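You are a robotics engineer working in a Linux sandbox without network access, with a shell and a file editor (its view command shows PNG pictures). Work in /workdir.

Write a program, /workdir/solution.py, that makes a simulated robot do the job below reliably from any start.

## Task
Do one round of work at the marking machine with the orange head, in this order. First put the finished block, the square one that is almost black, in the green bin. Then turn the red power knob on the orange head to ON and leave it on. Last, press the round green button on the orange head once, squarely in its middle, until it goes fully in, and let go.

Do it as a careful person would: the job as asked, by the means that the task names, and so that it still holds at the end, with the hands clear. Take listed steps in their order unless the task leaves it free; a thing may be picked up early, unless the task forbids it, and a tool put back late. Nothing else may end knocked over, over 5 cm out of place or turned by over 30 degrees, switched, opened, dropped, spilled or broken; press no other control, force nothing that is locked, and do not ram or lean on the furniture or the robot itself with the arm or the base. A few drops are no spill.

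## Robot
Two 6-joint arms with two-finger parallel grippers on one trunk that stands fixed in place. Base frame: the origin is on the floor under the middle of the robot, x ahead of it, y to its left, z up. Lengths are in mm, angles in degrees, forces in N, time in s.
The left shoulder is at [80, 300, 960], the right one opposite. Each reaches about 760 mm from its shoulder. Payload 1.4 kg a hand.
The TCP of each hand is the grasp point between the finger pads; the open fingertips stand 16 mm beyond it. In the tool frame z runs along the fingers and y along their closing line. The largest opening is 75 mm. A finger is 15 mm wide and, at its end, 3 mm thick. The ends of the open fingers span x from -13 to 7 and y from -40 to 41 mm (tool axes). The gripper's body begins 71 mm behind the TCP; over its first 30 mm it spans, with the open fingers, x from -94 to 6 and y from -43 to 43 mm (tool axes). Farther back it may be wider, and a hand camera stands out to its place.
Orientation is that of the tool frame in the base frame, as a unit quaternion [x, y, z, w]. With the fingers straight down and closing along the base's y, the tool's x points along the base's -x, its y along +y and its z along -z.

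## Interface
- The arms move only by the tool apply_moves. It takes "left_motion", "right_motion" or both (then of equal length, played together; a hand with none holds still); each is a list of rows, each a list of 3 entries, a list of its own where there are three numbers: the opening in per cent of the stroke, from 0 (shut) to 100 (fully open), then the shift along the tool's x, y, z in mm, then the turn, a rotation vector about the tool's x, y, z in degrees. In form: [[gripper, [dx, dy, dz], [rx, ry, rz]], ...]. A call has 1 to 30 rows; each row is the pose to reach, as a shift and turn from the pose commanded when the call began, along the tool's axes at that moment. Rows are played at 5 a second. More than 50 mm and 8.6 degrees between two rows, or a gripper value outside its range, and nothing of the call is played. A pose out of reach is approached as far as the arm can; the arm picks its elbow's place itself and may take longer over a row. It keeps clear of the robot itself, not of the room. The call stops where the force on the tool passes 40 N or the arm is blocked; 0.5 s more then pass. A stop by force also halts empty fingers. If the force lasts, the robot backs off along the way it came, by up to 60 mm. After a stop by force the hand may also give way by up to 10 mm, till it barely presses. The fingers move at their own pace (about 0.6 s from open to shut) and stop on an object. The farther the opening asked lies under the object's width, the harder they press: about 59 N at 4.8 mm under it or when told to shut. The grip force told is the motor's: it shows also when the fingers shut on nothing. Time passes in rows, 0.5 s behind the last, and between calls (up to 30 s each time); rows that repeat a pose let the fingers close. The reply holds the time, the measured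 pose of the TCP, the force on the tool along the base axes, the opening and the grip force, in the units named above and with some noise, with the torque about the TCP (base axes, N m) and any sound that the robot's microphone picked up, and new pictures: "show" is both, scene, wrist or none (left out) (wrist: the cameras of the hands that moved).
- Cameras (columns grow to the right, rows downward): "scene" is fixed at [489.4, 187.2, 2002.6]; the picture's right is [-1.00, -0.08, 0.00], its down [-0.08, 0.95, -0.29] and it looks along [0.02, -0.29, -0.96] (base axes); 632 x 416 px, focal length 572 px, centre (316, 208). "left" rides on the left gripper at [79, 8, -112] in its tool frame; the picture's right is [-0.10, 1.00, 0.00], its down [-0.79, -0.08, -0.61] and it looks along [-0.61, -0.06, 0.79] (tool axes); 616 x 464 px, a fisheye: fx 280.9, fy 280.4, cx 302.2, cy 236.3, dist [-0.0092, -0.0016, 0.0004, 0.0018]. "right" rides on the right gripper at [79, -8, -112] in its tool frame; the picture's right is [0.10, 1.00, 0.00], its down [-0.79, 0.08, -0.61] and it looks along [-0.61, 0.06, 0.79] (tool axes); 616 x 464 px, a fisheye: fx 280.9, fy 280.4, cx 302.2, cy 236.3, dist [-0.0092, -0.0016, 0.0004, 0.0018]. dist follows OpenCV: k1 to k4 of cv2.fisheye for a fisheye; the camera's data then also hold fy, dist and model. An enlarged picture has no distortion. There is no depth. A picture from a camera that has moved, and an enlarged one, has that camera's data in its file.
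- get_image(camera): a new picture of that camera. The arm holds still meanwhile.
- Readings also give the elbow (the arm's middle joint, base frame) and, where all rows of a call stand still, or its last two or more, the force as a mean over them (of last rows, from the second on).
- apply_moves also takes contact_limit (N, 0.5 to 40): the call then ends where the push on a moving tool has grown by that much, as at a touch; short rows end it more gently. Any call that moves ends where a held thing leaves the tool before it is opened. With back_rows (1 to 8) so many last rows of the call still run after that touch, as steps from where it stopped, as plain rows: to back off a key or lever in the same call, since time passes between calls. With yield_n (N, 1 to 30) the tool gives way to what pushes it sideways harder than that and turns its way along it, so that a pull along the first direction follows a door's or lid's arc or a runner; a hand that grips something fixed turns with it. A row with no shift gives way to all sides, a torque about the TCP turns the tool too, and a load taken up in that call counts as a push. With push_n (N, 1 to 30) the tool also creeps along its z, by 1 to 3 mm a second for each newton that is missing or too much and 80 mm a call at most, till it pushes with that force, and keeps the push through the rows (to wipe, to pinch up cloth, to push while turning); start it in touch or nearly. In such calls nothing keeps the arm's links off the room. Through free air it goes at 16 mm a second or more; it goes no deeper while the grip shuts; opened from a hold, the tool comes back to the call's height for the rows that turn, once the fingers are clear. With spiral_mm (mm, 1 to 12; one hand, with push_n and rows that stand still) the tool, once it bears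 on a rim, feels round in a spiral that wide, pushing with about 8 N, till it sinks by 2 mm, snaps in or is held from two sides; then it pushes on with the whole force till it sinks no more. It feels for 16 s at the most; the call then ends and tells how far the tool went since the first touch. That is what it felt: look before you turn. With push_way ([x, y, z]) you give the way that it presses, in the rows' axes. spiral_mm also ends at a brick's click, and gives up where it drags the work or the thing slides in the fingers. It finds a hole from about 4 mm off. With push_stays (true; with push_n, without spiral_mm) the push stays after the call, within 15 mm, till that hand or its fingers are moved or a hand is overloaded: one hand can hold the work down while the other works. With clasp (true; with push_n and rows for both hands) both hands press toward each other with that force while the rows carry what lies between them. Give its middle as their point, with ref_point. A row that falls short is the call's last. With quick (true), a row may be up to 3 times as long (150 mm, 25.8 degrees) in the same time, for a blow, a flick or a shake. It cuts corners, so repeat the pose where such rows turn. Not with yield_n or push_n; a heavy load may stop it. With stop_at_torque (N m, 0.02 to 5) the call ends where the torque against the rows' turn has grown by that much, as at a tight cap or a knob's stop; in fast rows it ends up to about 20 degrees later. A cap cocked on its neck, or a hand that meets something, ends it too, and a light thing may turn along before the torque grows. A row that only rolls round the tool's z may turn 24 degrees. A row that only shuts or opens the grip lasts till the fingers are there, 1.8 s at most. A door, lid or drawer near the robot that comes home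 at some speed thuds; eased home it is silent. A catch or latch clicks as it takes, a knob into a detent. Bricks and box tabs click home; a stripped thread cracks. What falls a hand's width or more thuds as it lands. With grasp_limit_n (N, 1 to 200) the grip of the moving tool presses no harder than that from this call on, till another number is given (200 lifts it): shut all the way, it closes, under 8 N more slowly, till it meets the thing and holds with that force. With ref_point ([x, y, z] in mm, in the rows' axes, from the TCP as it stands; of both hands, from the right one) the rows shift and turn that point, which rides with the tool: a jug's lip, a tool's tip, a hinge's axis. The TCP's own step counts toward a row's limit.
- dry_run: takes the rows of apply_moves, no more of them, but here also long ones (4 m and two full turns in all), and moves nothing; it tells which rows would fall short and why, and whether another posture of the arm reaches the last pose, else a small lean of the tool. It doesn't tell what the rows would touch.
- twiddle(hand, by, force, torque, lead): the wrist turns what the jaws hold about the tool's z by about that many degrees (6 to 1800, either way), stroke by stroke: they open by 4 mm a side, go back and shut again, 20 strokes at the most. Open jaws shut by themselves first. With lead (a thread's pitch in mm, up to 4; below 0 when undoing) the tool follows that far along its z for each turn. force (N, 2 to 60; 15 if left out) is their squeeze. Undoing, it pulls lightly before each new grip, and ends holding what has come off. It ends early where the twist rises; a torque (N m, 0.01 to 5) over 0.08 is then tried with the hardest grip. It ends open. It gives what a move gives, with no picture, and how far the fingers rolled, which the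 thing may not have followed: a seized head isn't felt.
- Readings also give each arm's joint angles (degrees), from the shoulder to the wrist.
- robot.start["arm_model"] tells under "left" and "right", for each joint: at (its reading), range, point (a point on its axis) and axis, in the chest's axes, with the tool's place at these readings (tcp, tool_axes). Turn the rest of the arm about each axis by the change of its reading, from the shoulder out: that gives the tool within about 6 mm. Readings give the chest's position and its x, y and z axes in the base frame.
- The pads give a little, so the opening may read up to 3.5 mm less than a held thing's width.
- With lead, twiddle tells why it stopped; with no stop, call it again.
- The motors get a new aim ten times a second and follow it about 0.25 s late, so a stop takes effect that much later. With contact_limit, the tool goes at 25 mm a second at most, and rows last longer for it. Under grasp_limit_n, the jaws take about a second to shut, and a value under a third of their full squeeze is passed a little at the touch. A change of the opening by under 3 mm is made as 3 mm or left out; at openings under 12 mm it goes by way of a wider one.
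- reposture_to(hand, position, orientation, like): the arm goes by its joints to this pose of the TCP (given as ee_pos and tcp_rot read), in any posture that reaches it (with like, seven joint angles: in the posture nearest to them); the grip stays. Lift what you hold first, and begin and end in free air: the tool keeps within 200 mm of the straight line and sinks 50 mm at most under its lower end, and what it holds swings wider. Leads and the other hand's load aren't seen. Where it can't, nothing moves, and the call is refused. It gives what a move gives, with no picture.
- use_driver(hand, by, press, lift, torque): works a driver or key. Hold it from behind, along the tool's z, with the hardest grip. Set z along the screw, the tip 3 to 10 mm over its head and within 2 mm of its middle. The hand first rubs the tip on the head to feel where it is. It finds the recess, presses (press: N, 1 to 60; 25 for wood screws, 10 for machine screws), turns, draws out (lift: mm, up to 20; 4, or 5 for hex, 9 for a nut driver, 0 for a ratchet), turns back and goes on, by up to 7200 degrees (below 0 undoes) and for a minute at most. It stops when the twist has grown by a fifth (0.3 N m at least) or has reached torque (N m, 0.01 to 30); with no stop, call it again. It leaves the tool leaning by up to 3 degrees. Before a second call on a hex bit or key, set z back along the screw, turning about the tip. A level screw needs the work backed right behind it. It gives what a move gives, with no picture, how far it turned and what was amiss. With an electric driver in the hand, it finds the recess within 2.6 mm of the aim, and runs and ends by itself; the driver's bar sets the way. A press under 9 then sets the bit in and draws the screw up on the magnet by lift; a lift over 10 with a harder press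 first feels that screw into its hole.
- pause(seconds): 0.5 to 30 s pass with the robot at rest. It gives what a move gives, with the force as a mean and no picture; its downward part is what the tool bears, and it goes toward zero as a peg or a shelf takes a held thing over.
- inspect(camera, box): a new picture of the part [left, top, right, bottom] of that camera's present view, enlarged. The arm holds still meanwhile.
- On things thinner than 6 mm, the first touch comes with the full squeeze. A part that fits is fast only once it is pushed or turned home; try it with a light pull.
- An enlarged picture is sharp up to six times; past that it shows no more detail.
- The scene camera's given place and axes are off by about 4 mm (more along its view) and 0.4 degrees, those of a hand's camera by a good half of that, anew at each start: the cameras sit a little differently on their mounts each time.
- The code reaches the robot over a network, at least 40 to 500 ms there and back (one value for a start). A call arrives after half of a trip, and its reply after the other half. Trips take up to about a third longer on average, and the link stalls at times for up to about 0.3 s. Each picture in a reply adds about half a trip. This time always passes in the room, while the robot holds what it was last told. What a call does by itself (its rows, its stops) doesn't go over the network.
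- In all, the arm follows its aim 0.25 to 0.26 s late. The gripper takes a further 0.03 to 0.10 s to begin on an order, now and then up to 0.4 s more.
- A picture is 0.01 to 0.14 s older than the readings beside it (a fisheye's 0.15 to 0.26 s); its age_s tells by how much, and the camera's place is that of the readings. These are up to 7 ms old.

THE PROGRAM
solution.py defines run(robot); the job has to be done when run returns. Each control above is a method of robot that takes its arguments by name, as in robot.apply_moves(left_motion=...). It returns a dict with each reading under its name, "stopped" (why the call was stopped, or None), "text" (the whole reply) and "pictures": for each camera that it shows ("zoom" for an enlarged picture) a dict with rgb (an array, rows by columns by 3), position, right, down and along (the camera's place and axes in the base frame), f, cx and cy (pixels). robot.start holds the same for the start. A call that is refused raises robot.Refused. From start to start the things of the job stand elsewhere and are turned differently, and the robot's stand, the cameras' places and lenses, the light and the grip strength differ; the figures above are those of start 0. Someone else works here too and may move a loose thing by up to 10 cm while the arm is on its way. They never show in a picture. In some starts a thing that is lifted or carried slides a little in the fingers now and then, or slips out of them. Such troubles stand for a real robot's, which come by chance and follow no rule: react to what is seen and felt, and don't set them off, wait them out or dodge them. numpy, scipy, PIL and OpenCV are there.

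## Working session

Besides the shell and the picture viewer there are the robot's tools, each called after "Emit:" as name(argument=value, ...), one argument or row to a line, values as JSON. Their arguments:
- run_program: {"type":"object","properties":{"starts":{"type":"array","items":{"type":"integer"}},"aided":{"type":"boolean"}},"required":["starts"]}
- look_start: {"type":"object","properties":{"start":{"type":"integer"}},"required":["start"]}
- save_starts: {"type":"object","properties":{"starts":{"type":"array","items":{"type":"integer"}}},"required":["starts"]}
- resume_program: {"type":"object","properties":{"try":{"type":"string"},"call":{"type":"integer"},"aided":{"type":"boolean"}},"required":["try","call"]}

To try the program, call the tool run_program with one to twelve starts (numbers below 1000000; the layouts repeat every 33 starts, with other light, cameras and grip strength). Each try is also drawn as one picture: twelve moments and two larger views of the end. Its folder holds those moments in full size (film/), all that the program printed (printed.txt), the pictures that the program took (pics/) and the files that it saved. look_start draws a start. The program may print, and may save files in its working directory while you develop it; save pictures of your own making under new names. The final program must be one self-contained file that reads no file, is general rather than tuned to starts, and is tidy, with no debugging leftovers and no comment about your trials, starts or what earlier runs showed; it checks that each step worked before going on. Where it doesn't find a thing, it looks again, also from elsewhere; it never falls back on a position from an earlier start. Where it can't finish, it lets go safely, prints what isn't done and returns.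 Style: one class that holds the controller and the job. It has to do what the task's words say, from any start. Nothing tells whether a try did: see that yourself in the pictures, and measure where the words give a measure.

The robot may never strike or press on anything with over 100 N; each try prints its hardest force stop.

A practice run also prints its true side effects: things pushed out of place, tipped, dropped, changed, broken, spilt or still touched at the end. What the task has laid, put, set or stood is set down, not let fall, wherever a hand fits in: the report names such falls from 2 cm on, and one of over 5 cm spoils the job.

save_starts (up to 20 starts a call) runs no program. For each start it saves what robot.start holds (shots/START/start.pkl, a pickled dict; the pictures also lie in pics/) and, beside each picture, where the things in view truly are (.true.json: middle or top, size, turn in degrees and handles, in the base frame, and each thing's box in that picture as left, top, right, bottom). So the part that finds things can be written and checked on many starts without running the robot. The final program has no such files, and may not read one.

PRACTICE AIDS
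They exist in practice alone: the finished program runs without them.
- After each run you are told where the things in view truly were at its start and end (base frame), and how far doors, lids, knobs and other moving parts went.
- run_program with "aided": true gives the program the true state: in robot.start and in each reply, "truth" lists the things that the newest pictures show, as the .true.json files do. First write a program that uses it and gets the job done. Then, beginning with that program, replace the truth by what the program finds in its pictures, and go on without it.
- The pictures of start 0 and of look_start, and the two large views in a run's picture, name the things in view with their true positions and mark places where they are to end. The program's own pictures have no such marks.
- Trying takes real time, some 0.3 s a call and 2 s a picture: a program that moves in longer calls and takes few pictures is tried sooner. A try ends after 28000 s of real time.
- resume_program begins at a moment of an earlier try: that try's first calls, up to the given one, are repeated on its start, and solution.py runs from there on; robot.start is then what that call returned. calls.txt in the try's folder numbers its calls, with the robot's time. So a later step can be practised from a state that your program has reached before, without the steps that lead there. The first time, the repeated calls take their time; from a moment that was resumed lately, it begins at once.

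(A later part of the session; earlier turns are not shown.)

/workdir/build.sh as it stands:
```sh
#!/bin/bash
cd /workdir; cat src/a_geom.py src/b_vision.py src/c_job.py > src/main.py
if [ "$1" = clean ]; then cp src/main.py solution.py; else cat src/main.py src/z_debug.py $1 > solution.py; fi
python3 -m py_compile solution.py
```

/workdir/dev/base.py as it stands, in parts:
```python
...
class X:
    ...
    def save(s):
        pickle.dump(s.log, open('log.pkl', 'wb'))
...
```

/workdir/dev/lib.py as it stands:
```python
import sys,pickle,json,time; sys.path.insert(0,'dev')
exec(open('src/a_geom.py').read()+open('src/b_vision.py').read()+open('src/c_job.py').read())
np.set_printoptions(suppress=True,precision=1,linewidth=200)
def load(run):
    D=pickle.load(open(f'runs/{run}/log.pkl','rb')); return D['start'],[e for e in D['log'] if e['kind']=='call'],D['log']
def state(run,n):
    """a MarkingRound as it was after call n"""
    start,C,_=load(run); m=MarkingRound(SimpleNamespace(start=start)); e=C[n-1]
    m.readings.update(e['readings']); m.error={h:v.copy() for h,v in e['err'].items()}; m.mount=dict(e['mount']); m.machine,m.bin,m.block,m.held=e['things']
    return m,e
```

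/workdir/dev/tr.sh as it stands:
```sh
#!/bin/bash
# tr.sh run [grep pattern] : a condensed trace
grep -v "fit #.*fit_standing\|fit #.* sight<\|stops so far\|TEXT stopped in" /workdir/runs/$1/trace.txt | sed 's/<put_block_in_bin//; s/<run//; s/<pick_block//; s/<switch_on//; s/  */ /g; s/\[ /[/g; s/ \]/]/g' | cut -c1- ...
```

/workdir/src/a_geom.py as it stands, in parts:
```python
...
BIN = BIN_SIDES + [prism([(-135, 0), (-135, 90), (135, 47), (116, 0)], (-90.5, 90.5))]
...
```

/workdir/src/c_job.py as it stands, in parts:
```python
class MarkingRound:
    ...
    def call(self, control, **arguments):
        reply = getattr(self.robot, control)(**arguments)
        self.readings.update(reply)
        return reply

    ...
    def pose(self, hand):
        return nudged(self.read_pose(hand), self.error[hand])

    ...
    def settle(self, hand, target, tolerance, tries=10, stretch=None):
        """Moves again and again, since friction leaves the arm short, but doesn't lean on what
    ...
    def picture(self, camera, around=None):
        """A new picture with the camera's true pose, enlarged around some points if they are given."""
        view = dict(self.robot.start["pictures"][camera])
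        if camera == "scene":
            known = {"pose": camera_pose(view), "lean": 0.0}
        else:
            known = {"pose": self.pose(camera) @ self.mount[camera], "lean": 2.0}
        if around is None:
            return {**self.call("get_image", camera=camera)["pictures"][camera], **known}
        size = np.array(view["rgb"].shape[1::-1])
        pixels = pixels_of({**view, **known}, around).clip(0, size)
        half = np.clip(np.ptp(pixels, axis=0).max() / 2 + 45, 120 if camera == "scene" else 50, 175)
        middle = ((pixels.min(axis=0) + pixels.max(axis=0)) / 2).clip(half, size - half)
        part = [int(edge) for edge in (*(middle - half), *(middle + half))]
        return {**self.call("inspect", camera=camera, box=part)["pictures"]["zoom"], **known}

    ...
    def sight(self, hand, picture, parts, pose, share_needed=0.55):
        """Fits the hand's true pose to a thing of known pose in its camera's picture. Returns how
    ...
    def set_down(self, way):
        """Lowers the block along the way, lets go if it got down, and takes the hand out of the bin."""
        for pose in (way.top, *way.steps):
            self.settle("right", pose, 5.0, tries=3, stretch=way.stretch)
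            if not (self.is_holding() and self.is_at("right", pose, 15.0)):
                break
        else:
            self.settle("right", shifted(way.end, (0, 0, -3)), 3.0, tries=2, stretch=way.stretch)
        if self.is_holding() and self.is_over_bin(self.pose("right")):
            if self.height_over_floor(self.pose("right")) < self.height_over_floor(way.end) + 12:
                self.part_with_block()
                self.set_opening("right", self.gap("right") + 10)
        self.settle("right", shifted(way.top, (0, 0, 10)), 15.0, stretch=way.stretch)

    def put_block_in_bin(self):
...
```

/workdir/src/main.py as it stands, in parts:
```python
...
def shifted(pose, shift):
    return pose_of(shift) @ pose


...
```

```bash
cd /workdir && cat src/b_vision.py
```

```text
# Pictures

def camera_pose(picture):
    pose = pose_of(picture["position"])
    axes = np.array([picture["right"], picture["down"], picture["along"]])
    pose[:3, :3] = Rotation.from_matrix(axes.T).as_matrix()
    return pose


def lens_factor(picture, angle):
    return np.polyval([*picture["dist"][::-1], 1.0], angle ** 2)


def project(picture, points):
    """The pixels of points that are given in the camera's frame."""
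    if picture.get("model") == "fisheye":
        off_axis = np.maximum(norm(points[..., :2], axis=-1), 1e-9)
        angle = np.arctan2(off_axis, points[..., 2])
        scale = angle * lens_factor(picture, angle) / off_axis
    else:
        scale = 1 / np.maximum(points[..., 2], 1e-3)
    focal = (picture["f"], picture.get("fy", picture["f"]))
    return points[..., :2] * scale[..., None] * focal + (picture["cx"], picture["cy"])


def rays(picture, pixels):
    """The directions of pixels in the camera's frame."""
    focal = (picture["f"], picture.get("fy", picture["f"]))
    flat = (np.asarray(pixels, float) - (picture["cx"], picture["cy"])) / focal
    ahead = np.ones(flat.shape[:-1])
    if picture.get("model") == "fisheye":
        angle = radius = np.maximum(norm(flat, axis=-1), 1e-9)
        for _ in range(4):
            angle = radius / lens_factor(picture, angle)
        ahead = radius / np.tan(angle)
    return np.concatenate([flat, ahead[..., None]], axis=-1)


def on_level(picture, pixels, height):
    """Where the pixels' rays meet a level plane, in the base frame."""
    eye, ways = picture["pose"][:3, 3], rays(picture, pixels) @ picture["pose"][:3, :3].T
    return eye + ways * (height - eye[2]) / np.minimum(ways[..., 2:], -1e-3)


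def pixels_of(picture, points):
    return project(picture, apply(inv(picture["pose"]), points))


def sample(image, pixels):
    return map_coordinates(image, [pixels[..., 1], pixels[..., 0]], order=1, mode="nearest")


def colour_map(picture, colour):
    """An image that is high where the picture has that colour, whatever the light."""
    red, green, blue = cv2.split(cv2.GaussianBlur(picture["rgb"].astype(np.float32), (0, 0), 0.6))
    if colour == "green":
        return ((green - np.maximum(red, blue)) / (green + 20)).clip(0.03, 0.35)
    if colour == "yellow":
        return (green - blue) / (np.maximum(red, green) + 20)
    if colour == "orange":
        return (red - blue) / (red + 20) * (8 * (red - green) / (red + 20) + 1).clip(0, 1)
    if colour == "white":
        return blue / (red + 20)
    # Dark: shadows on the bench are dark too, but yellower than steel.
    return 0.7 * np.log((blue + 25) / (green + 25)).clip(-0.25, 0.05) - 0.5 * np.log(np.maximum(red, green) + 40)


def largest_patch(mask):
    count, labels, stats, _ = cv2.connectedComponentsWithStats(mask.astype(np.uint8))
    if count < 2:
        return np.empty((0, 2))
    return np.argwhere(labels == 1 + stats[1:, cv2.CC_STAT_AREA].argmax())[:, ::-1]


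def covered(shape, ways):
    """Which rays from the origin meet the shape."""
    hit = np.zeros(len(ways), bool)
    for s in shape:
        slope = ways @ s.planes[:, :3].T
        depth = -s.planes[:, 3] / np.where(slope == 0, 1e-12, slope)
        hit |= np.where(slope < 0, depth, 0).max(axis=1) < np.where(slope >= 0, depth, np.inf).min(axis=1)
    return hit


def is_hidden(picture, points, shape):
    """Which points lie outside the picture or in line with the shape; all in the base frame."""
    eye, pixels = picture["pose"][:3, 3], pixels_of(picture, points)
    inside = ((pixels > 0) & (pixels < picture["rgb"].shape[1::-1])).all(axis=1)
    return ~inside | covered(placed(pose_of(-eye), shape), points - eye)


def outline(picture, shape, pose, hidden=(), spacing=3.0):
    """The visible outline of a shape at a pose in the camera's frame: its points in the shape's
    frame, their pixels and the outward normals there. What may hide it is in the camera's frame."""
    shape = placed(pose, shape)
    points, outward = [np.empty((0, 3))], [np.empty((0, 3))]
    for s in shape:
        facing = s.planes[:, 3] > 0
        for ends in s.corners[s.edges[facing[s.edges[:, 2]] != facing[s.edges[:, 3]], :2]]:
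            count = int(min(norm(np.diff(project(picture, ends), axis=0)) / spacing + 0.7, 200))
            points.append(ends[0] + np.outer((np.arange(count) + 0.5) / max(count, 1), ends[1] - ends[0]))
            across = np.cross(*ends)
            outward.append(np.tile(across * -np.sign(across @ s.corners.mean(axis=0)), (count, 1)))
    points, outward = np.vstack(points), np.vstack(outward)
    pixels = project(picture, points)
    normals = project(picture, points + 0.05 * outward / norm(outward, axis=1, keepdims=True)) - pixels
    along = np.cross(points, outward)
    along = project(picture, points + 0.05 * along / norm(along, axis=1, keepdims=True)) - pixels
    normals -= along * ((normals * along).sum(axis=1) / (along ** 2).sum(axis=1))[:, None]
    normals /= norm(normals, axis=1, keepdims=True)
    size = np.array(picture["rgb"].shape[1::-1])
    seen = ((pixels > 4) & (pixels < size - 5)).all(axis=1) & (points[:, 2] > 0.5 * norm(points, axis=1))
    seen &= ~covered([*shape, *hidden], rays(picture, pixels + 0.3 * normals))
    seen &= ~covered(hidden, rays(picture, pixels + 4 * normals))
    return apply(inv(pose), points[seen]), pixels[seen], normals[seen]


def best_shift(images, outlines, slack):
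    """The shift in pixels that lays the outlines best on the images' edges."""
    step = max(1.5, slack / 20)
    line = np.arange(-np.ceil(slack / step), np.ceil(slack / step) + 1) * step
    shifts = np.array(list(product(line, line)))
    score = np.zeros(len(shifts))
    for image, (_, pixels, normals) in zip(images, outlines):
        if len(pixels):
            some = slice(None, None, len(pixels) // 80 + 1)
            smooth = cv2.GaussianBlur(image, (0, 0), step)
            spots, across = pixels[some] + shifts[:, None], 1.5 * step * normals[some]
            contrast = sample(smooth, spots - across) - sample(smooth, spots + across)
            score += np.tanh(contrast / 0.2).mean(axis=1) * np.sqrt(len(pixels))
    return shifts[(score * (1 - 0.15 * (norm(shifts, axis=1) / slack) ** 2)).argmax()]


def find_edges(image, pixels, normals, reach):
    """How far along each normal the image steps down, and whether there is such a step."""
    offsets = np.arange(-np.ceil(reach) - 3, np.ceil(reach) + 3.1, 0.5)
    profiles = sample(image, pixels[:, None] + offsets[:, None] * normals[:, None])
    kernel = np.array([0.5, 1, 1, 0.7, 0, -0.7, -1, -1, -0.5]) / 3.2
    steps = np.lib.stride_tricks.sliding_window_view(profiles, len(kernel), axis=1) @ kernel
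    offsets = offsets[4:-4]
    best = (steps * (1 - 0.5 * (offsets / offsets[-1]) ** 2))[:, 1:-1].argmax(axis=1) + 1
    before, peak, after = (steps[np.arange(len(best)), best + k] for k in (-1, 0, 1))
    between = (0.5 * (before - after) / np.minimum(before - 2 * peak + after, -1e-9)).clip(-1, 1)
    return offsets[best] + 0.5 * between, (peak > 0.06) & (peak >= np.maximum(before, after))


def fit_outline(picture, parts, pose_at, spread, slack, hidden=()):
    """Fits the parts (colour: shape), which lie at pose_at(change) in the camera's frame.

    spread is how large each of the change's six numbers may well be, slack how many pixels the
    outline may be off. Returns the change and the share of the outline that lies on an edge.
    """
    images = [colour_map(picture, colour) for colour in parts]
    spread, scaled, share = np.array(spread, float), np.zeros(6), 0.0
    for reach in (None, min(slack, 14), min(slack, 7), 4, 3, 3):
        outlines = [outline(picture, shape, pose_at(scaled * spread), hidden) for shape in parts.values()]
        points, pixels, normals = map(np.vstack, zip(*outlines))
        if len(points) < 12:
            return scaled * spread, 0.0
        if reach is None:
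            offsets, found = normals @ best_shift(images, outlines, slack), np.ones(len(points), bool)
        else:
            offsets, found = map(np.concatenate, zip(*[find_edges(image, *line[1:], reach)
                                                       for image, line in zip(images, outlines)]))
        edges = pixels + offsets[:, None] * normals
        tolerance = max(0.7, (reach or slack) / 4)

        def misses(guess):
            return ((project(picture, apply(pose_at(guess * spread), points)) - edges) * normals).sum(axis=1)

        def residuals(guess):
            miss = misses(guess)[found] / tolerance
            weight = min(1.0, np.sqrt(60 / len(points))) * (5 if reach is None else 1)
            return np.concatenate([weight * np.sign(miss) * np.sqrt(np.log1p(miss ** 2)), guess])

        scaled = least_squares(residuals, scaled, max_nfev=15).x
        share = np.mean(found & (abs(misses(scaled)) < 1.2))
    return scaled * spread, share


def fit_standing(picture, parts, guesses, spread, slack, hidden=()):
    """The best fit of an upright thing from any of the guesses, and its share. spread is for its
    place, height and heading, slack in mm. The picture itself may lean a little."""
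    view, (place, height, heading), lean = inv(picture["pose"]), spread, picture["lean"]
    fits = []
    for guess in guesses:
        change, share = fit_outline(picture, parts, lambda change: view @ nudged(guess, change),
                                    (place, place, height, lean, lean, heading),
                                    slack * picture["f"] / norm(apply(view, guess[:3, 3])), placed(view, hidden))
        fits.append((nudged(guess, change * (1, 1, 1, 0, 0, 1)), share))
    return max(fits, key=lambda fit: fit[1])


def fit_block(picture, middle, height_spread, slack, hidden):
    """Fits the block near the middle that it would have lying flat; it may also stand on its edge."""
    def fit(guesses):
        return fit_standing(picture, {"dark": BLOCK}, guesses, (15, height_spread, 20), slack, hidden)

    flat = fit([pose_of(middle, (0, 0, heading)) for heading in (0, 22, 45, 67)])
    if flat[1] > 0.65:
        return flat
    upended = pose_of((0, 0, (BLOCK_WIDTH - BLOCK_HEIGHT) / 2), (90, 0, 0))
    on_edge = fit([pose_of(middle, (0, 0, heading)) @ upended for heading in range(0, 180, 30)])
    return on_edge if on_edge[1] > flat[1] + 0.1 else flat


def standing_guess(picture, pixels, height, depth):
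    """The middle of a patch, from above, if it is a thing of that height and depth seen from the side."""
    ways = rays(picture, pixels) @ picture["pose"][:3, :3].T
    ways /= norm(ways[:, :2], axis=1, keepdims=True)
    return picture["pose"][:2, 3] + ways[:, :2].mean(axis=0) * (height / np.ptp(ways[:, 2]) + depth / 2)


def rectangle_guesses(picture, pixels, height):
    """The middle of a patch as it lies on a level plane, and the headings of its four sides."""
    middle, _, angle = cv2.minAreaRect(on_level(picture, pixels, height)[:, :2].astype(np.float32))
    return np.array(middle), angle + np.arange(4) * 90.0


def dark_spots(picture, height, around, span):
    """The places on a level plane that look most like a dark block on a light ground."""
    cell = 3.0
    line = np.arange(-span, span, cell)
    grid = np.stack([*np.meshgrid(around[0] + line, around[1] + line), np.full((len(line),) * 2, height)], -1)
    pixels = pixels_of(picture, grid)
    dark = sample(colour_map(picture, "dark") - colour_map(picture, "green"), pixels)
    core = cv2.blur(dark, (11, 11))
    ring = [np.roll(cv2.blur(dark, (5, 5)), np.round(16 * np.array([np.cos(a), np.sin(a)])).astype(int), (0, 1))
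            for a in np.linspace(0, 2 * np.pi, 12, endpoint=False)]
    contrast = core - np.percentile(ring, 60, axis=0)
    peaks = (contrast > 0.12) & (contrast == cv2.dilate(contrast, np.ones((19, 19))))
    return grid[peaks][np.argsort(-contrast[peaks])]


def darkness(picture, pose):
    """The brightness of a block at that pose, as a share of that of the ground around it."""
    _, pixels, normals = outline(picture, BLOCK, inv(picture["pose"]) @ pose)
    middle = pixels_of(picture, pose[:3, 3])
    grey = picture["rgb"].astype(np.float32).mean(axis=2)
    inner = sample(grey, middle + 0.6 * (pixels - middle))
    outer = sample(grey, middle + 1.7 * (pixels - middle))
    return np.median(inner) / max(np.percentile(outer, 70), 1.0)


def knob_angle(picture, machine):
    """The knob's angle by the white dot on its bar, or None where the dot isn't seen."""
    angles = np.arange(-40.0, 131.0)
    ways = np.stack([0 * angles, -np.sin(np.radians(angles)), np.cos(np.radians(angles))], axis=1)
    white = colour_map(picture, "white")
    arc = np.mean([sample(white, pixels_of(picture, apply(machine, ways * radius + (KNOB_TOP, 0, 0))))
                   for radius in KNOB_DOT_RADIUS + np.arange(-2, 3)], axis=0)
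    arc -= np.median(arc)
    peak = arc.argmax()
    dot = (arc > arc[peak] / 2) & (abs(angles - angles[peak]) < 20)
    return np.average(angles[dot], weights=arc[dot]) if arc[peak] > 0.15 else None
```

```bash
cd /workdir && cat solution.py | tail -40; ls runs | tail; cat > dev/t_seq.py <<'EOF'
exec(open('dev/lib.py').read())
seq=pickle.load(open('runs/014_start13/seq.pkl','rb'))
m,e=state('013_start13',37)
print('err',m.error['right'], 'who',e['who'])
for r in seq:
    m.readings.update(r)
    print('t',r.get('t'), list(r.get('pictures',{})), r.get('right_ee_pos'))
    if 'right' in r.get('pictures',{}):
        p=r['pictures']['right']
        print('  campos',p['position'],p['along'],p.get('age_s'))
        err0=m.error['right'].copy()
        pic={**p,'pose':m.pose('right')@m.mount['right'],'lean':2.0}
        s=m.sight('right',pic,{'green':BIN},m.bin)
        print('  share %.2f'%s,m.error['right'])
        m.error['right']=err0
EOF
python3 dev/t_seq.py; dev/tr.sh 013_start13 | sed -n 1,200p | cut -c1-220 | sed -n 55,125p
```

```text
import pickle
def run(robot):
    L=[robot.start]
    for i in range(4): L.append(robot.get_image(camera="right"))
    L.append(robot.pause(seconds=1.5)); L.append(robot.get_image(camera="right"))
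    L.append(robot.apply_moves(right_motion=[[0,[10,0,0],[0,0,0]]]*2)); L.append(robot.get_image(camera="right")); L.append(robot.get_image(camera="right"))
    pickle.dump(L,open('seq.pkl','wb'))
012_start3
012_start4
012_start8
013_start13
013_start14
013_start15
013_start17
013_start19
013_start33
014_start13
err [-6.2  3.8  7.  -0.6 -3.2 -0.5] who carry<carry_to_bin<put_block_in_bin
t 44.9 [] [719.7, -184.2, 977.0]
t None ['right'] None
  campos [ 579.8 -190.2  973.7] [1.  0.  0.1] 0.194
  share 0.78 [-8.8  5.7 41.5  0.3 -8.1 -0.5]
t None ['right'] None
  campos [ 581.8 -189.8  975.4] [1.  0.  0.1] 0.198
  share 0.80 [-10.4   6.1  38.    0.   -8.   -0.5]
t None ['right'] None
  campos [ 581.8 -189.8  975.5] [1.  0.  0.1] 0.184
  share 0.75 [-10.6   6.5  23.   -0.7  -5.9  -0.4]
t None ['right'] None
  campos [ 581.2 -190.   973.3] [1.  0.  0.1] 0.181
  share 0.71 [-8.9  3.1  8.6 -0.5 -4.1 -0.6]
t 48.5 [] [720.0, -184.4, 978.0]
t None ['right'] None
  campos [ 581.5 -190.   973.4] [1.  0.  0.1] 0.187
  share 0.76 [-10.4   3.    3.3  -0.8  -3.1  -0.7]
t 49.9 [] [716.9, -184.5, 978.8]
t None ['right'] None
  campos [ 576.3 -190.7  967.2] [1.  0.  0.1] 0.173
  share 0.00 [-6.2  3.8  7.  -0.6 -3.2 -0.5]
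t None ['right'] None
  campos [ 578.2 -190.4  970.8] [1.  0.  0.1] 0.19
  share 0.73 [-11.1   2.5  -0.2  -0.9  -2.2  -0.9]
#49 t64.1 carry<carry_to_bin r to [618.3 -180.6 997.5] miss [-2.7 0.8 -2.7 -0.1 1. 0.4] lead [21.1 5.4 40.3] F [-7. -2. -7.] g 49.8
 fit #50 sight_held_block<sight_bin<carry_to_bin dark 0.99 [-0.1 0.1 -0. 0. 0.4 -0.]
 sight 0.00 error [-8.6 5.7 41.3 0.3 -8.1 -0.5] at [615.7 -179.7 994.9]
 sight 0.00 error [-8.6 5.7 41.3 0.3 -8.1 -0.5] at [615.7 -179.7 994.9]
 find_bin [715.9 -171.1 857.3] h-1.2
 plan_way_in [656.4 -179.8 880.8] tilt 42 h-1 S 512 lowest 0 centre fall 3 room 7 held [0.4 -0.1 7.5] 0.6s
#53 t69.1 carry<carry_to_bin r to [514.2 -176.7 1005.8] miss [6.6 -0.3 5.5 -0.6 -1.7 -0.7] lead [14.5 5.7 34.8] F [3. -0. -6.] g 49.8
 fit #54 sight_held_block<sight_bin<carry_to_bin dark 0.99 [-0.2 -0. 0.1 -0.1 0.1 0.1]
 sight 0.90 error [5.6 5.1 17. -0.7 -4.1 -0.7] at [535. -177.6 987.]
 plan_way_in [657.3 -179.8 878.5] tilt 36 h-1 S 512 lowest 0 centre fall 0 room 9 held [0.1 -0.1 7.6] 0.7s
#55 t72.3 carry<carry_to_bin r to [607.6 -178.7 998.5] miss [-3.4 3.6 -0.1 0.4 0.4 -0.7] lead [15.7 1.7 35.] F [12. 4. 1.] g 49.8
 fit #56 sight_held_block<sight_bin<carry_to_bin dark 0.97 [0.2 0.1 -0.1 0. -0. -0.2]
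 sight 0.87 error [13.8 8.4 40. 0.1 -7.9 -0.5] at [612.4 -171.8 1021.4]
 plan_way_in [654.7 -179.8 878.6] tilt 36 h-1 S 512 lowest 0 centre fall 0 room 11 held [0.3 -0. 7.4] 0.7s
#57 t74.9 set_down r to [610.2 -178.8 998.6] miss [2.8 1.3 7.3 0.8 -1.7 0.4] lead [13.4 0.4 27.6] F [0. 1. -4.] g 49.8
#58 t76.0 set_down r to [610.2 -178.8 998.6] miss [-0.8 -0.2 2.9 0.3 -0.4 0.2] lead [12.5 0.2 24.7] F [4. 1. -4.] g 49.8
#59 t77.7 set_down r to [628.6 -179.2 959.6] miss [-3.7 0.3 5.2 -0.1 0.2 0.2] lead [16.7 0. 19.5] F [-5. 0. -4.] g 49.8
#60 t79.0 set_down r to [628.6 -179.2 959.6] miss [0.9 1. 0.1 -0.1 0.1 0.2] lead [15.6 -1.1 19.4] F [-5. -1. -4.] g 49.8
#61 t80.3 set_down r to [639. -179.4 932.6] miss [0.8 0.4 -5.3 -0.1 0.4 -0.3] lead [17.2 -1. 24.7] F [-1. -0. -4.] g 49.8
#62 t81.4 set_down r to [639. -179.4 932.6] miss [1.2 0.3 -5.7 -0.1 0.2 0.] lead [16.7 -1.2 30.4] F [-3. -0. -6.] g 49.8
#63 t82.5 set_down r to [639. -179.4 932.6] miss [0.7 -1.2 -5. -0.2 0.2 -0.2] lead [16.1 -0.1 35.4] F [-3. -1. -7.] g 49.8
#64 t83.9 set_down r to [647.6 -179.6 905.6] miss [2.6 0.7 18.3 0.5 -1.7 -0.1] lead [14.7 -0.6 17.] F [-3. -0. -2.] g 49.8
#65 t85.2 set_down r to [647.6 -179.6 905.6] miss [3.3 0. 0.2 0.3 -0.7 -0.1] lead [12.3 -0.4 16.8] F [-2. -0. -3.] g 49.8
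#66 t86.5 set_down r to [654.7 -179.8 878.6] miss [10. 2.7 24.4 0.9 -3.5 0.1] lead [2.9 -3. -7.6] F [3. 2. 3.] g 49.8
#67 t87.8 set_down r to [654.7 -179.8 878.6] miss [11.8 2.9 23.2 0.7 -3.8 -0.] lead [-8.5 -5.8 -30.8] F [-10. -2. 5.] g 49.8
#68 t89.1 set_down r to [654.7 -179.8 878.6] miss [8. 1.8 16.5 0.4 -2. 0.4] lead [-16.7 -7.6 -47.3] F [1. 0. 11.] g 49.8
#69 t91.8 set_down r to [606.2 -179.7 1008.6] miss [-10.6 -7.1 -74. -1.8 9.5 -0.4] lead [6.7 2.2 26.7] F [12. 2. -2.] g 49.8
#70 t93.8 set_down r to [606.2 -179.7 1008.6] miss [-5.9 -1.5 1.3 -0.4 0.9 0.2] lead [8.5 2.8 25.3] F [8. 2. -3.] g 49.8
 plan_way_in [654.7 -179.8 878.6] tilt 36 h-1 S 512 lowest 0 centre fall 0 room 11 held [0.3 -0. 7.4] 0.7s
#71 t96.7 carry<carry_to_bin r to [510.2 -176.6 1003.6] miss [-8.2 -1.8 -6.1 -0.7 1.5 0.3] lead [16.6 4.7 31.4] F [-3. -1. -8.] g 49.8
#72 t97.9 carry<carry_to_bin r to [510.2 -176.6 1003.6] miss [1.4 0.9 6.8 0.1 -0.8 0.3] lead [15.2 3.8 24.6] F [1. 0. -5.] g 49.8
 fit #73 sight_held_block<sight_bin<carry_to_bin dark 0.98 [-0.2 -0.2 -0.1 -0.1 -0.3 0.4]
 sight 0.91 error [29.4 7.9 16.4 -0.7 -4.1 -0.5] at [527.3 -176.3 986.8]
 plan_way_in [649.7 -179.7 878.6] tilt 36 h-1 S 482 lowest 0 centre fall 0 room 8 held [0.1 -0.2 7.4] 0.7s
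#74 t101.1 carry<carry_to_bin r to [595.9 -178.5 998.6] miss [-2.4 2.3 1.5 -0.1 -0.5 -0.7] lead [14.8 0.9 23.2] F [-7. -1. -8.] g 49.8
 fit #75 sight_held_block<sight_bin<carry_to_bin dark 0.96 [-0. 0.2 0.1 -0.3 -0.1 -0.4]
 sight 0.92 error [28.5 9.1 16.9 -0.8 -4. -0.4] at [592.6 -175. 1000.5]
 plan_way_in [658.3 -179.8 879.4] tilt 38 h-1 S 482 lowest 0 centre fall 1 room 9 held [0.1 0. 7.5] 0.6s
#76 t103.3 set_down r to [605.5 -178.7 999.4] miss [-4.8 -0.8 -0.7 0. 0.9 0.1] lead [17.1 1.1 23.9] F [-4. -1. -6.] g 49.8
#77 t105.0 set_down r to [627.2 -179.2 960.4] miss [-0.7 -0.1 -0.1 0.1 0. -0.] lead [18.2 1.3 24.] F [-10. -1. -6.] g 49.8
#78 t106.3 set_down r to [639.5 -179.4 933.4] miss [0.5 -0.7 0.7 0.2 -0.1 -0.3] lead [17.8 2. 23.3] F [-8. -1. -6.] g 49.8
#79 t107.7 set_down r to [649.8 -179.7 906.4] miss [1. 0.8 0.2 0.1 -0.6 0.3] lead [17.7 1.4 23.1] F [-0. 2. -3.] g 49.8
#80 t109.0 set_down r to [658.3 -179.8 879.4] miss [-2. 0.2 0.5 0.1 0.2 0.3] lead [19.2 1.1 22.7] F [-2. -0. -4.] g 49.8
#81 t110.1 set_down r to [658.3 -179.8 876.4] miss [-0.6 0.5 3. 0. 0. 0.1] lead [19.5 0.5 19.7] F [-6. -1. -2.] g 49.8
#82 t111.2 set_down r to [658.3 -179.8 876.4] miss [0.7 0.4 2.9 0.1 -0.1 0.1] lead [19.1 0.1 16.8] F [-8. -1. -2.] g 49.8
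 PART at [663.5 -179.5 873.3] lowest -0 gap 49.8
 TEXT right hand out of reach, approached as far as the arm can: row 1 (row 1: the arm can't take that pose from this posture; short by 0.0 mm and 6.0 degrees)
 TEXT right hand out of reach, approached as far as the arm can: row 10 (row 10: the arm can't take that pose from this posture; short by 6.0 mm and 0.0 degrees)
#84 t115.9 set_down r to [605.5 -178.7 1009.4] miss [29.2 -2.9 5. -0.1 0.9 0.1] lead [19.1 0.1 16.8] F [3. -0. -1.] g 59.7
#85 t118.8 travel<go_to_lookout r to [390. -330. 1040.] miss [-1.8 1. 24.3 -0.3 0.4 -0.5] lead [20.9 -0.9 -7.5] F [-4. 2. -5.] g 59.7
#86 t120.1 travel<go_to_lookout r to [390. -330. 1040.] miss [-3.3 0.1 1.2 0.1 0.2 -0.1] lead [24.1 -1.1 -8.6] F [0. 2. -1.] g 59.7
 find_bin [685.1 -174.1 843.6] h-0.9
 sees_block_in_bin True
#91 t125.4 travel<go_to_lookout l to [397.5 299.6 985.6] miss [-0.8 -0.3 -4.4 0.1 0.7 -0.1] lead [0.9 0.4 4.3] F [-1. 1. -2.] g 74.9
#92 t127.4 travel<go_to_lookout l to [390. 330. 1040.] miss [1.8 0.4 4. 0. -0.1 0.5] lead [-0.9 0. 0.3] F [4. -0. 2.] g 74.9
 fit #93 check_mount dark 0.81 [-0.4 1.9 -1.4 0. 0. 0.]
#94 t131.1 travel<read_knob l to [564. 132.2 1116.7] miss [-1.7 0.7 4.7 -0. -0.6 -0.5] lead [0.8 -0.7 -4.4] F [-1. 0. 0.] g 74.9
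 sight 0.82 error [7.5 3.2 -18.7 1.2 2.6 1.] at [569.8 136.1 1102.7]
 knob_angle 1.89
#97 t134.7 reach_for_knob<turn_knob l to [600.6 152. 1081.7] miss [-2.1 -1.1 -3.3 0. 0.2 0.5] lead [2.7 0.1 -1.] F [-2. -0. 1.] g 46.0
#98 t135.9 reach_for_knob<turn_knob l to [600.6 152. 1081.7] miss [-0.2 0.3 -1.7 0.1 0.2 -0.2] lead [2.8 -0.2 0.7] F [-5. 1. -1.] g 46.0
 sight 0.77 error [7.1 1.9 -20.2 1. 2.5 0.4] at [600. 150.9 1078.4]
#100 t137.7 reach_for_knob<turn_knob l to [617.6 151.9 1081.7] miss [0.1 -0.4 3.9 -0.2 -0.6 -0.2] lead [2.7 0.2 -3.2] F [-3. 0. 0.] g 46.0
#101 t138.8 reach_for_knob<turn_knob l to [617.6 151.9 1081.7] miss [0.5 0.1 0.6 -0.1 -0.1 0.2] lead [2.2 0.1 -3.7] F [-3. 1. -1.] g 46.0
 sight 0.71 error [7.2 1.7 -20.5 0.9 2.2 0.5] at [618.2 151.8 1081.9]
#103 t140.7 reach_for_knob<turn_knob l to [642.6 151.7 1081.7] miss [-0.6 -0.3 -0.8 0.1 0.1 -0.1] lead [2.8 0.4 -2.9] F [-4. 1. 1.] g 46.0
 TEXT heard: click
#107 t150.0 back_off_panel<turn_knob l to [587.6 152.6 1083.8] miss [5.3 -1. -12.4 0.8 1.2 -0.3] lead [-3.1 0.6 6.5] F [4. -1. -0.] g 46.0
#108 t154.1 travel<read_knob l to [564. 132.2 1116.7] miss [-2.1 -1.7 1.2 0.6 0.9 0.6] lead [-1. 2.3 5.4] F [-1. -1. -3.] g 46.0
 sight 0.79 error [7.5 1.3 -18.7 1.3 2.8 1.] at [562.2 130.1 1119.6]
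 knob_angle 85.21
```

```bash
cd /workdir && cat > dev/t_seq2.py <<'EOF'
exec(open('dev/lib.py').read())
seq=pickle.load(open('runs/014_start13/seq.pkl','rb'))
ims=[]
for r in seq:
    if 'right_ee_pos' in r: print(r['t'], r['right_ee_pos'], r['right_tcp_rot'], r['right_joint angles'], r['right_force'], r['right_elbow'])
    else: print({k:v for k,v in r.items() if k not in('pictures','truth')})
    if 'right' in r.get('pictures',{}): ims.append(r['pictures']['right']['rgb'])
from PIL import Image
rows=[np.hstack((ims+[ims[0]*0]*3)[i:i+3]) for i in (0,3,6)]
Image.fromarray(np.vstack(rows)).resize((1386,1044)).save('tmp/seq.png')
start,C,_=load('013_start13')
for e in C[30:47]:
    r=e['reply']
    if 'right_ee_pos' in r: print(r['t'], e['control'], r['right_ee_pos'], r['right_joint angles'], len(e['args'].get('right_motion',[])))
    else: print('  ', e['control'], [ (k,p['position']) for k,p in r['pictures'].items()])
EOF
python3 dev/t_seq2.py; cat runs/014_start13/calls.txt | tail -12
```

```text
44.9 [719.7, -184.2, 977.0] [0.011, 0.882, 0.007, 0.471] [11.8, 61.4, 0.0, 28.2, 34.6, 99.7, 8.2] [9.4, 1.9, -2.3] [305.9, -247.9, 1085.8]
{'stopped': None, 'text': 'taken', 'taken': ''}
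{'stopped': None, 'text': 'taken', 'taken': ''}
{'stopped': None, 'text': 'taken', 'taken': ''}
{'stopped': None, 'text': 'taken', 'taken': ''}
48.5 [720.0, -184.4, 978.0] [0.011, 0.881, 0.008, 0.474] [11.8, 61.1, 0.0, 28.9, 34.0, 99.7, 8.1] [12.5, 3.2, -3.1] [306.0, -248.9, 1088.0]
{'stopped': None, 'text': 'taken', 'taken': ''}
49.9 [716.9, -184.5, 978.8] [0.013, 0.873, 0.01, 0.487] [11.9, 55.5, 0.0, 40.6, 26.2, 99.7, 8.1] [-10.1, -2.0, -8.5] [293.0, -251.0, 1108.8]
{'stopped': None, 'text': 'taken', 'taken': ''}
{'stopped': None, 'text': 'taken', 'taken': ''}
33.1 apply_moves [551.1, -118.6, 879.4] [20.2, 42.6, 0.0, 70.9, 38.0, 91.0, 4.5] 4
36.2 apply_moves [559.5, -116.2, 1006.7] [20.1, 49.6, 0.0, 29.4, 71.0, 90.9, 4.5] 9
37.7 apply_moves [550.6, -119.7, 981.6] [20.1, 46.4, 0.0, 40.4, 66.2, 90.8, 4.5] 3
40.0 apply_moves [606.4, -179.2, 973.6] [15.4, 29.0, 0.0, 83.2, 15.5, 101.8, 7.4] 8
41.3 apply_moves [610.4, -185.3, 983.9] [14.8, 28.2, 0.0, 83.1, 14.8, 102.4, 8.5] 3
   get_image [('right', array([ 471.5, -192.5,  983.8]))]
44.9 apply_moves [719.8, -184.2, 977.3] [11.8, 61.4, 0.0, 28.2, 34.6, 99.7, 8.2] 9
   get_image [('right', array([ 580.1, -190.1,  973.8]))]
47.4 apply_moves [730.6, -184.9, 972.6] [11.5, 62.8, 0.0, 28.0, 31.3, 98.9, 6.2] 3
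48.8 apply_moves [728.8, -185.8, 953.5] [11.5, 63.5, 0.0, 29.9, 30.5, 99.0, 6.1] 3
50.5 apply_moves [741.7, -186.4, 898.7] [11.3, 70.3, 0.0, 28.4, 26.2, 99.2, 5.9] 5
51.8 apply_moves [747.9, -186.6, 868.6] [11.2, 73.2, 0.0, 29.8, 21.6, 99.2, 5.8] 3
53.1 apply_moves [754.3, -185.7, 868.1] [11.2, 74.8, 0.0, 27.6, 20.7, 99.2, 5.8] 3
54.4 apply_moves [754.8, -185.2, 866.4] [11.1, 75.5, 0.0, 26.3, 21.3, 98.8, 5.8] 3
56.7 apply_moves [729.8, -190.1, 893.7] [11.2, 69.1, 0.0, 29.8, 29.3, 99.4, 5.9] 8
58.6 apply_moves [722.0, -189.8, 961.5] [11.4, 62.8, 0.0, 28.5, 34.0, 99.5, 6.2] 6
61.6 apply_moves [631.4, -190.2, 976.1] [13.8, 30.3, 0.0, 85.3, 5.5, 102.1, 7.4] 8
35 41.3 s apply_moves
36 41.5 s get_image
37 44.9 s apply_moves
38 45.1 s get_image
39 45.5 s get_image
40 45.8 s get_image
41 46.1 s get_image
42 48.5 s pause
43 48.7 s get_image
44 49.9 s apply_moves
45 50.1 s get_image
46 50.5 s get_image
```

View /workdir/tmp/seq.png

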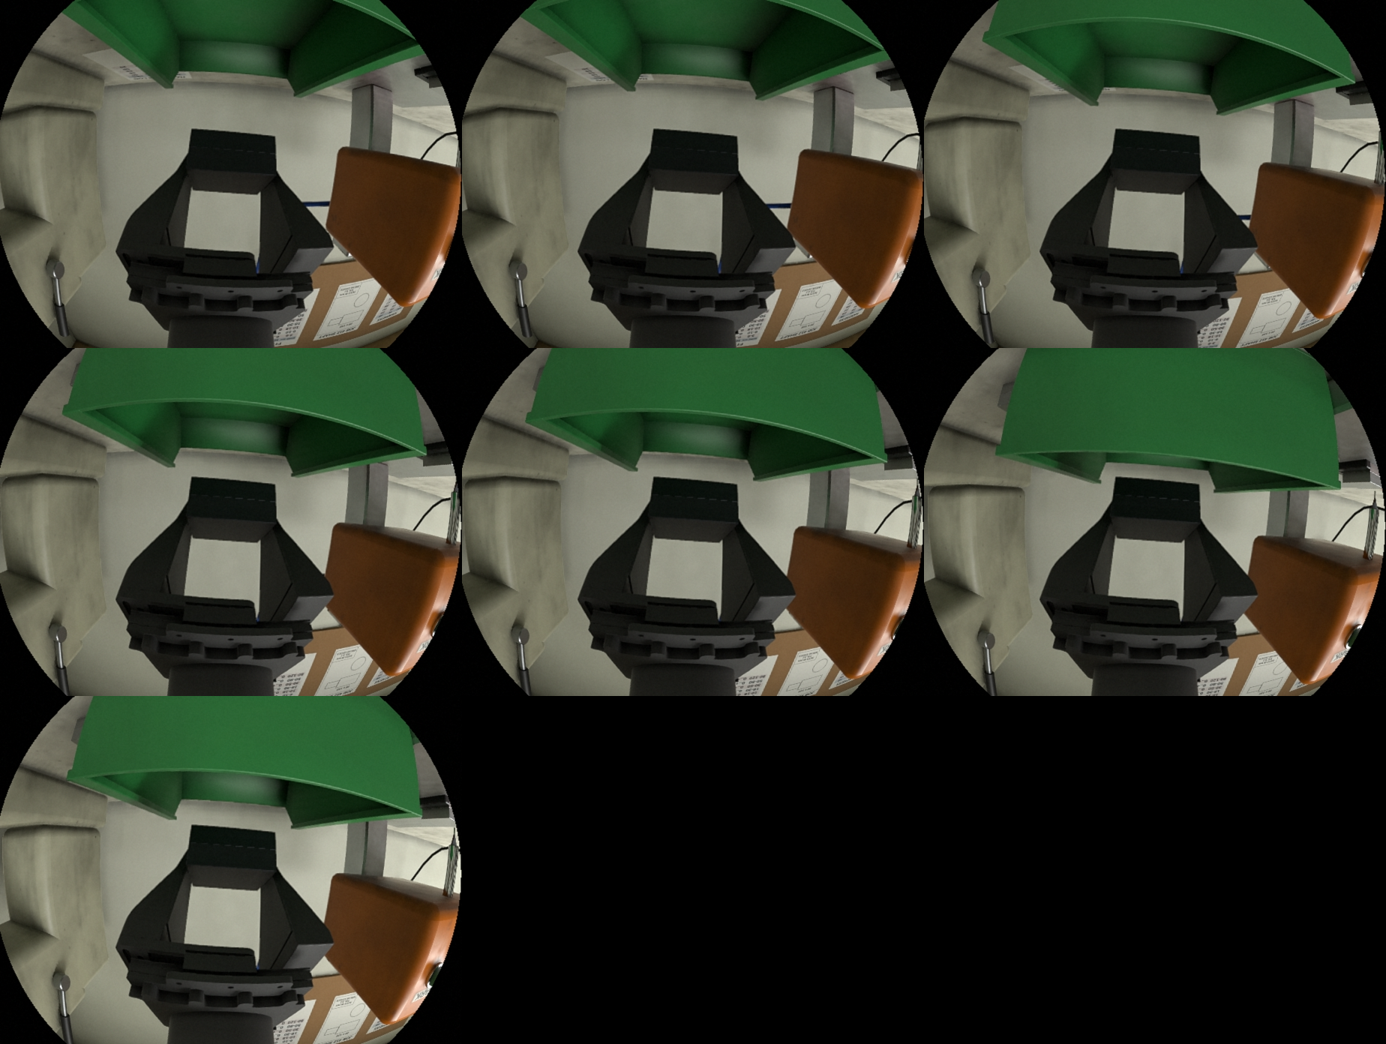

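```bash
cd /workdir && python3 - <<'EOF'
p='src/c_job.py'; s=open(p).read()
s=s.replace('''        else:
            known = {"pose": self.pose(camera) @ self.mount[camera], "lean": 2.0}
''','''        else:
            self.call("pause", seconds=2)  # The soft arm goes on sinking after its motors have stopped.
            known = {"pose": self.pose(camera) @ self.mount[camera], "lean": 2.0}
''')
s=s.replace('''        self.settle("right", shifted(way.top, (0, 0, 10)), 15.0, stretch=way.stretch)
''','''        for pose in (*way.steps[::-1], shifted(way.top, (0, 0, 10))):
            if pose[2, 3] > self.pose("right")[2, 3] + 10:
                self.settle("right", pose, 10.0, stretch=way.stretch)
''')
open(p,'w').write(s)
EOF
./build.sh; cat dev/rep.py
```

```text
exec(open('dev/lib.py').read())
import glob,re,os
from collections import defaultdict
runs=sorted(r for a in sys.argv[1:] for r in glob.glob('runs/'+a+'*') if os.path.exists(r+'/log.pkl'))
for r in runs:
    run=r[5:]; start,C,L=load(run); T=open(r+'/trace.txt').read()
    best=defaultdict(dict)
    for f in L:
        if f['kind']=='fit':
            w=f['who'].split('<'); k=w[1] if w[0] in('sight','fit_standing') else w[0]
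            if k=='fit': k='blockfit'
            best[k][f['n']]=max(best[k].get(f['n'],0),f['share'])
    short={'find_machine':'M','find_bin':'B','check_mount':'mnt','sight_bin':'sB','sight_block':'sK','sight_held_block':'held','sight_panel':'sP','blockfit':'K'}
    s=' '.join('%s:%s'%(short.get(k,k),','.join('%d'%(100*x) for x in (sorted(v.values())[:3] if k not in('blockfit',) else list(v.values())[:4]))) for k,v in best.items())
    push=[i for i,e in enumerate(C) if 'push_n' in e['args']]
    extra=''
    if push:
        m,e=state(run,push[0]); p=apply(inv(m.machine)@m.pose('left'),FINGER_END)-BUTTON_FACE
        extra+=' pre%s'%p
        m,e=state(run,push[-1]+2); rd=C[push[-1]]['readings']; m.readings.update(rd)
        P=inv(m.machine)@m.pose('left'); p=apply(P,FINGER_END)-BUTTON_FACE
        extra+=' in%s tilt%.1f stages%d'%(p,np.degrees(np.arccos(P[0,2])),len(push))
        extra+=' pressmoves%d'%len(re.findall(r'line_up_with_button',T))
    F=max(norm(e['readings'][h+'_force']) for e in C for h in('left','right'))
    print(run,'t%.0f'%C[-1]['readings']['t'],'appr',T.count('travel<reach_for_block'),'low',re.findall(r'PART.*lowest (\S+)',T),'knob',re.findall(r'knob_angle (\S+)',T),'F%.0f'%F,'inbin',''.join(x[0] for x in re.findall(r'sees_block_in_bin (\S+)',T)),extra); print('     ',s)
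```

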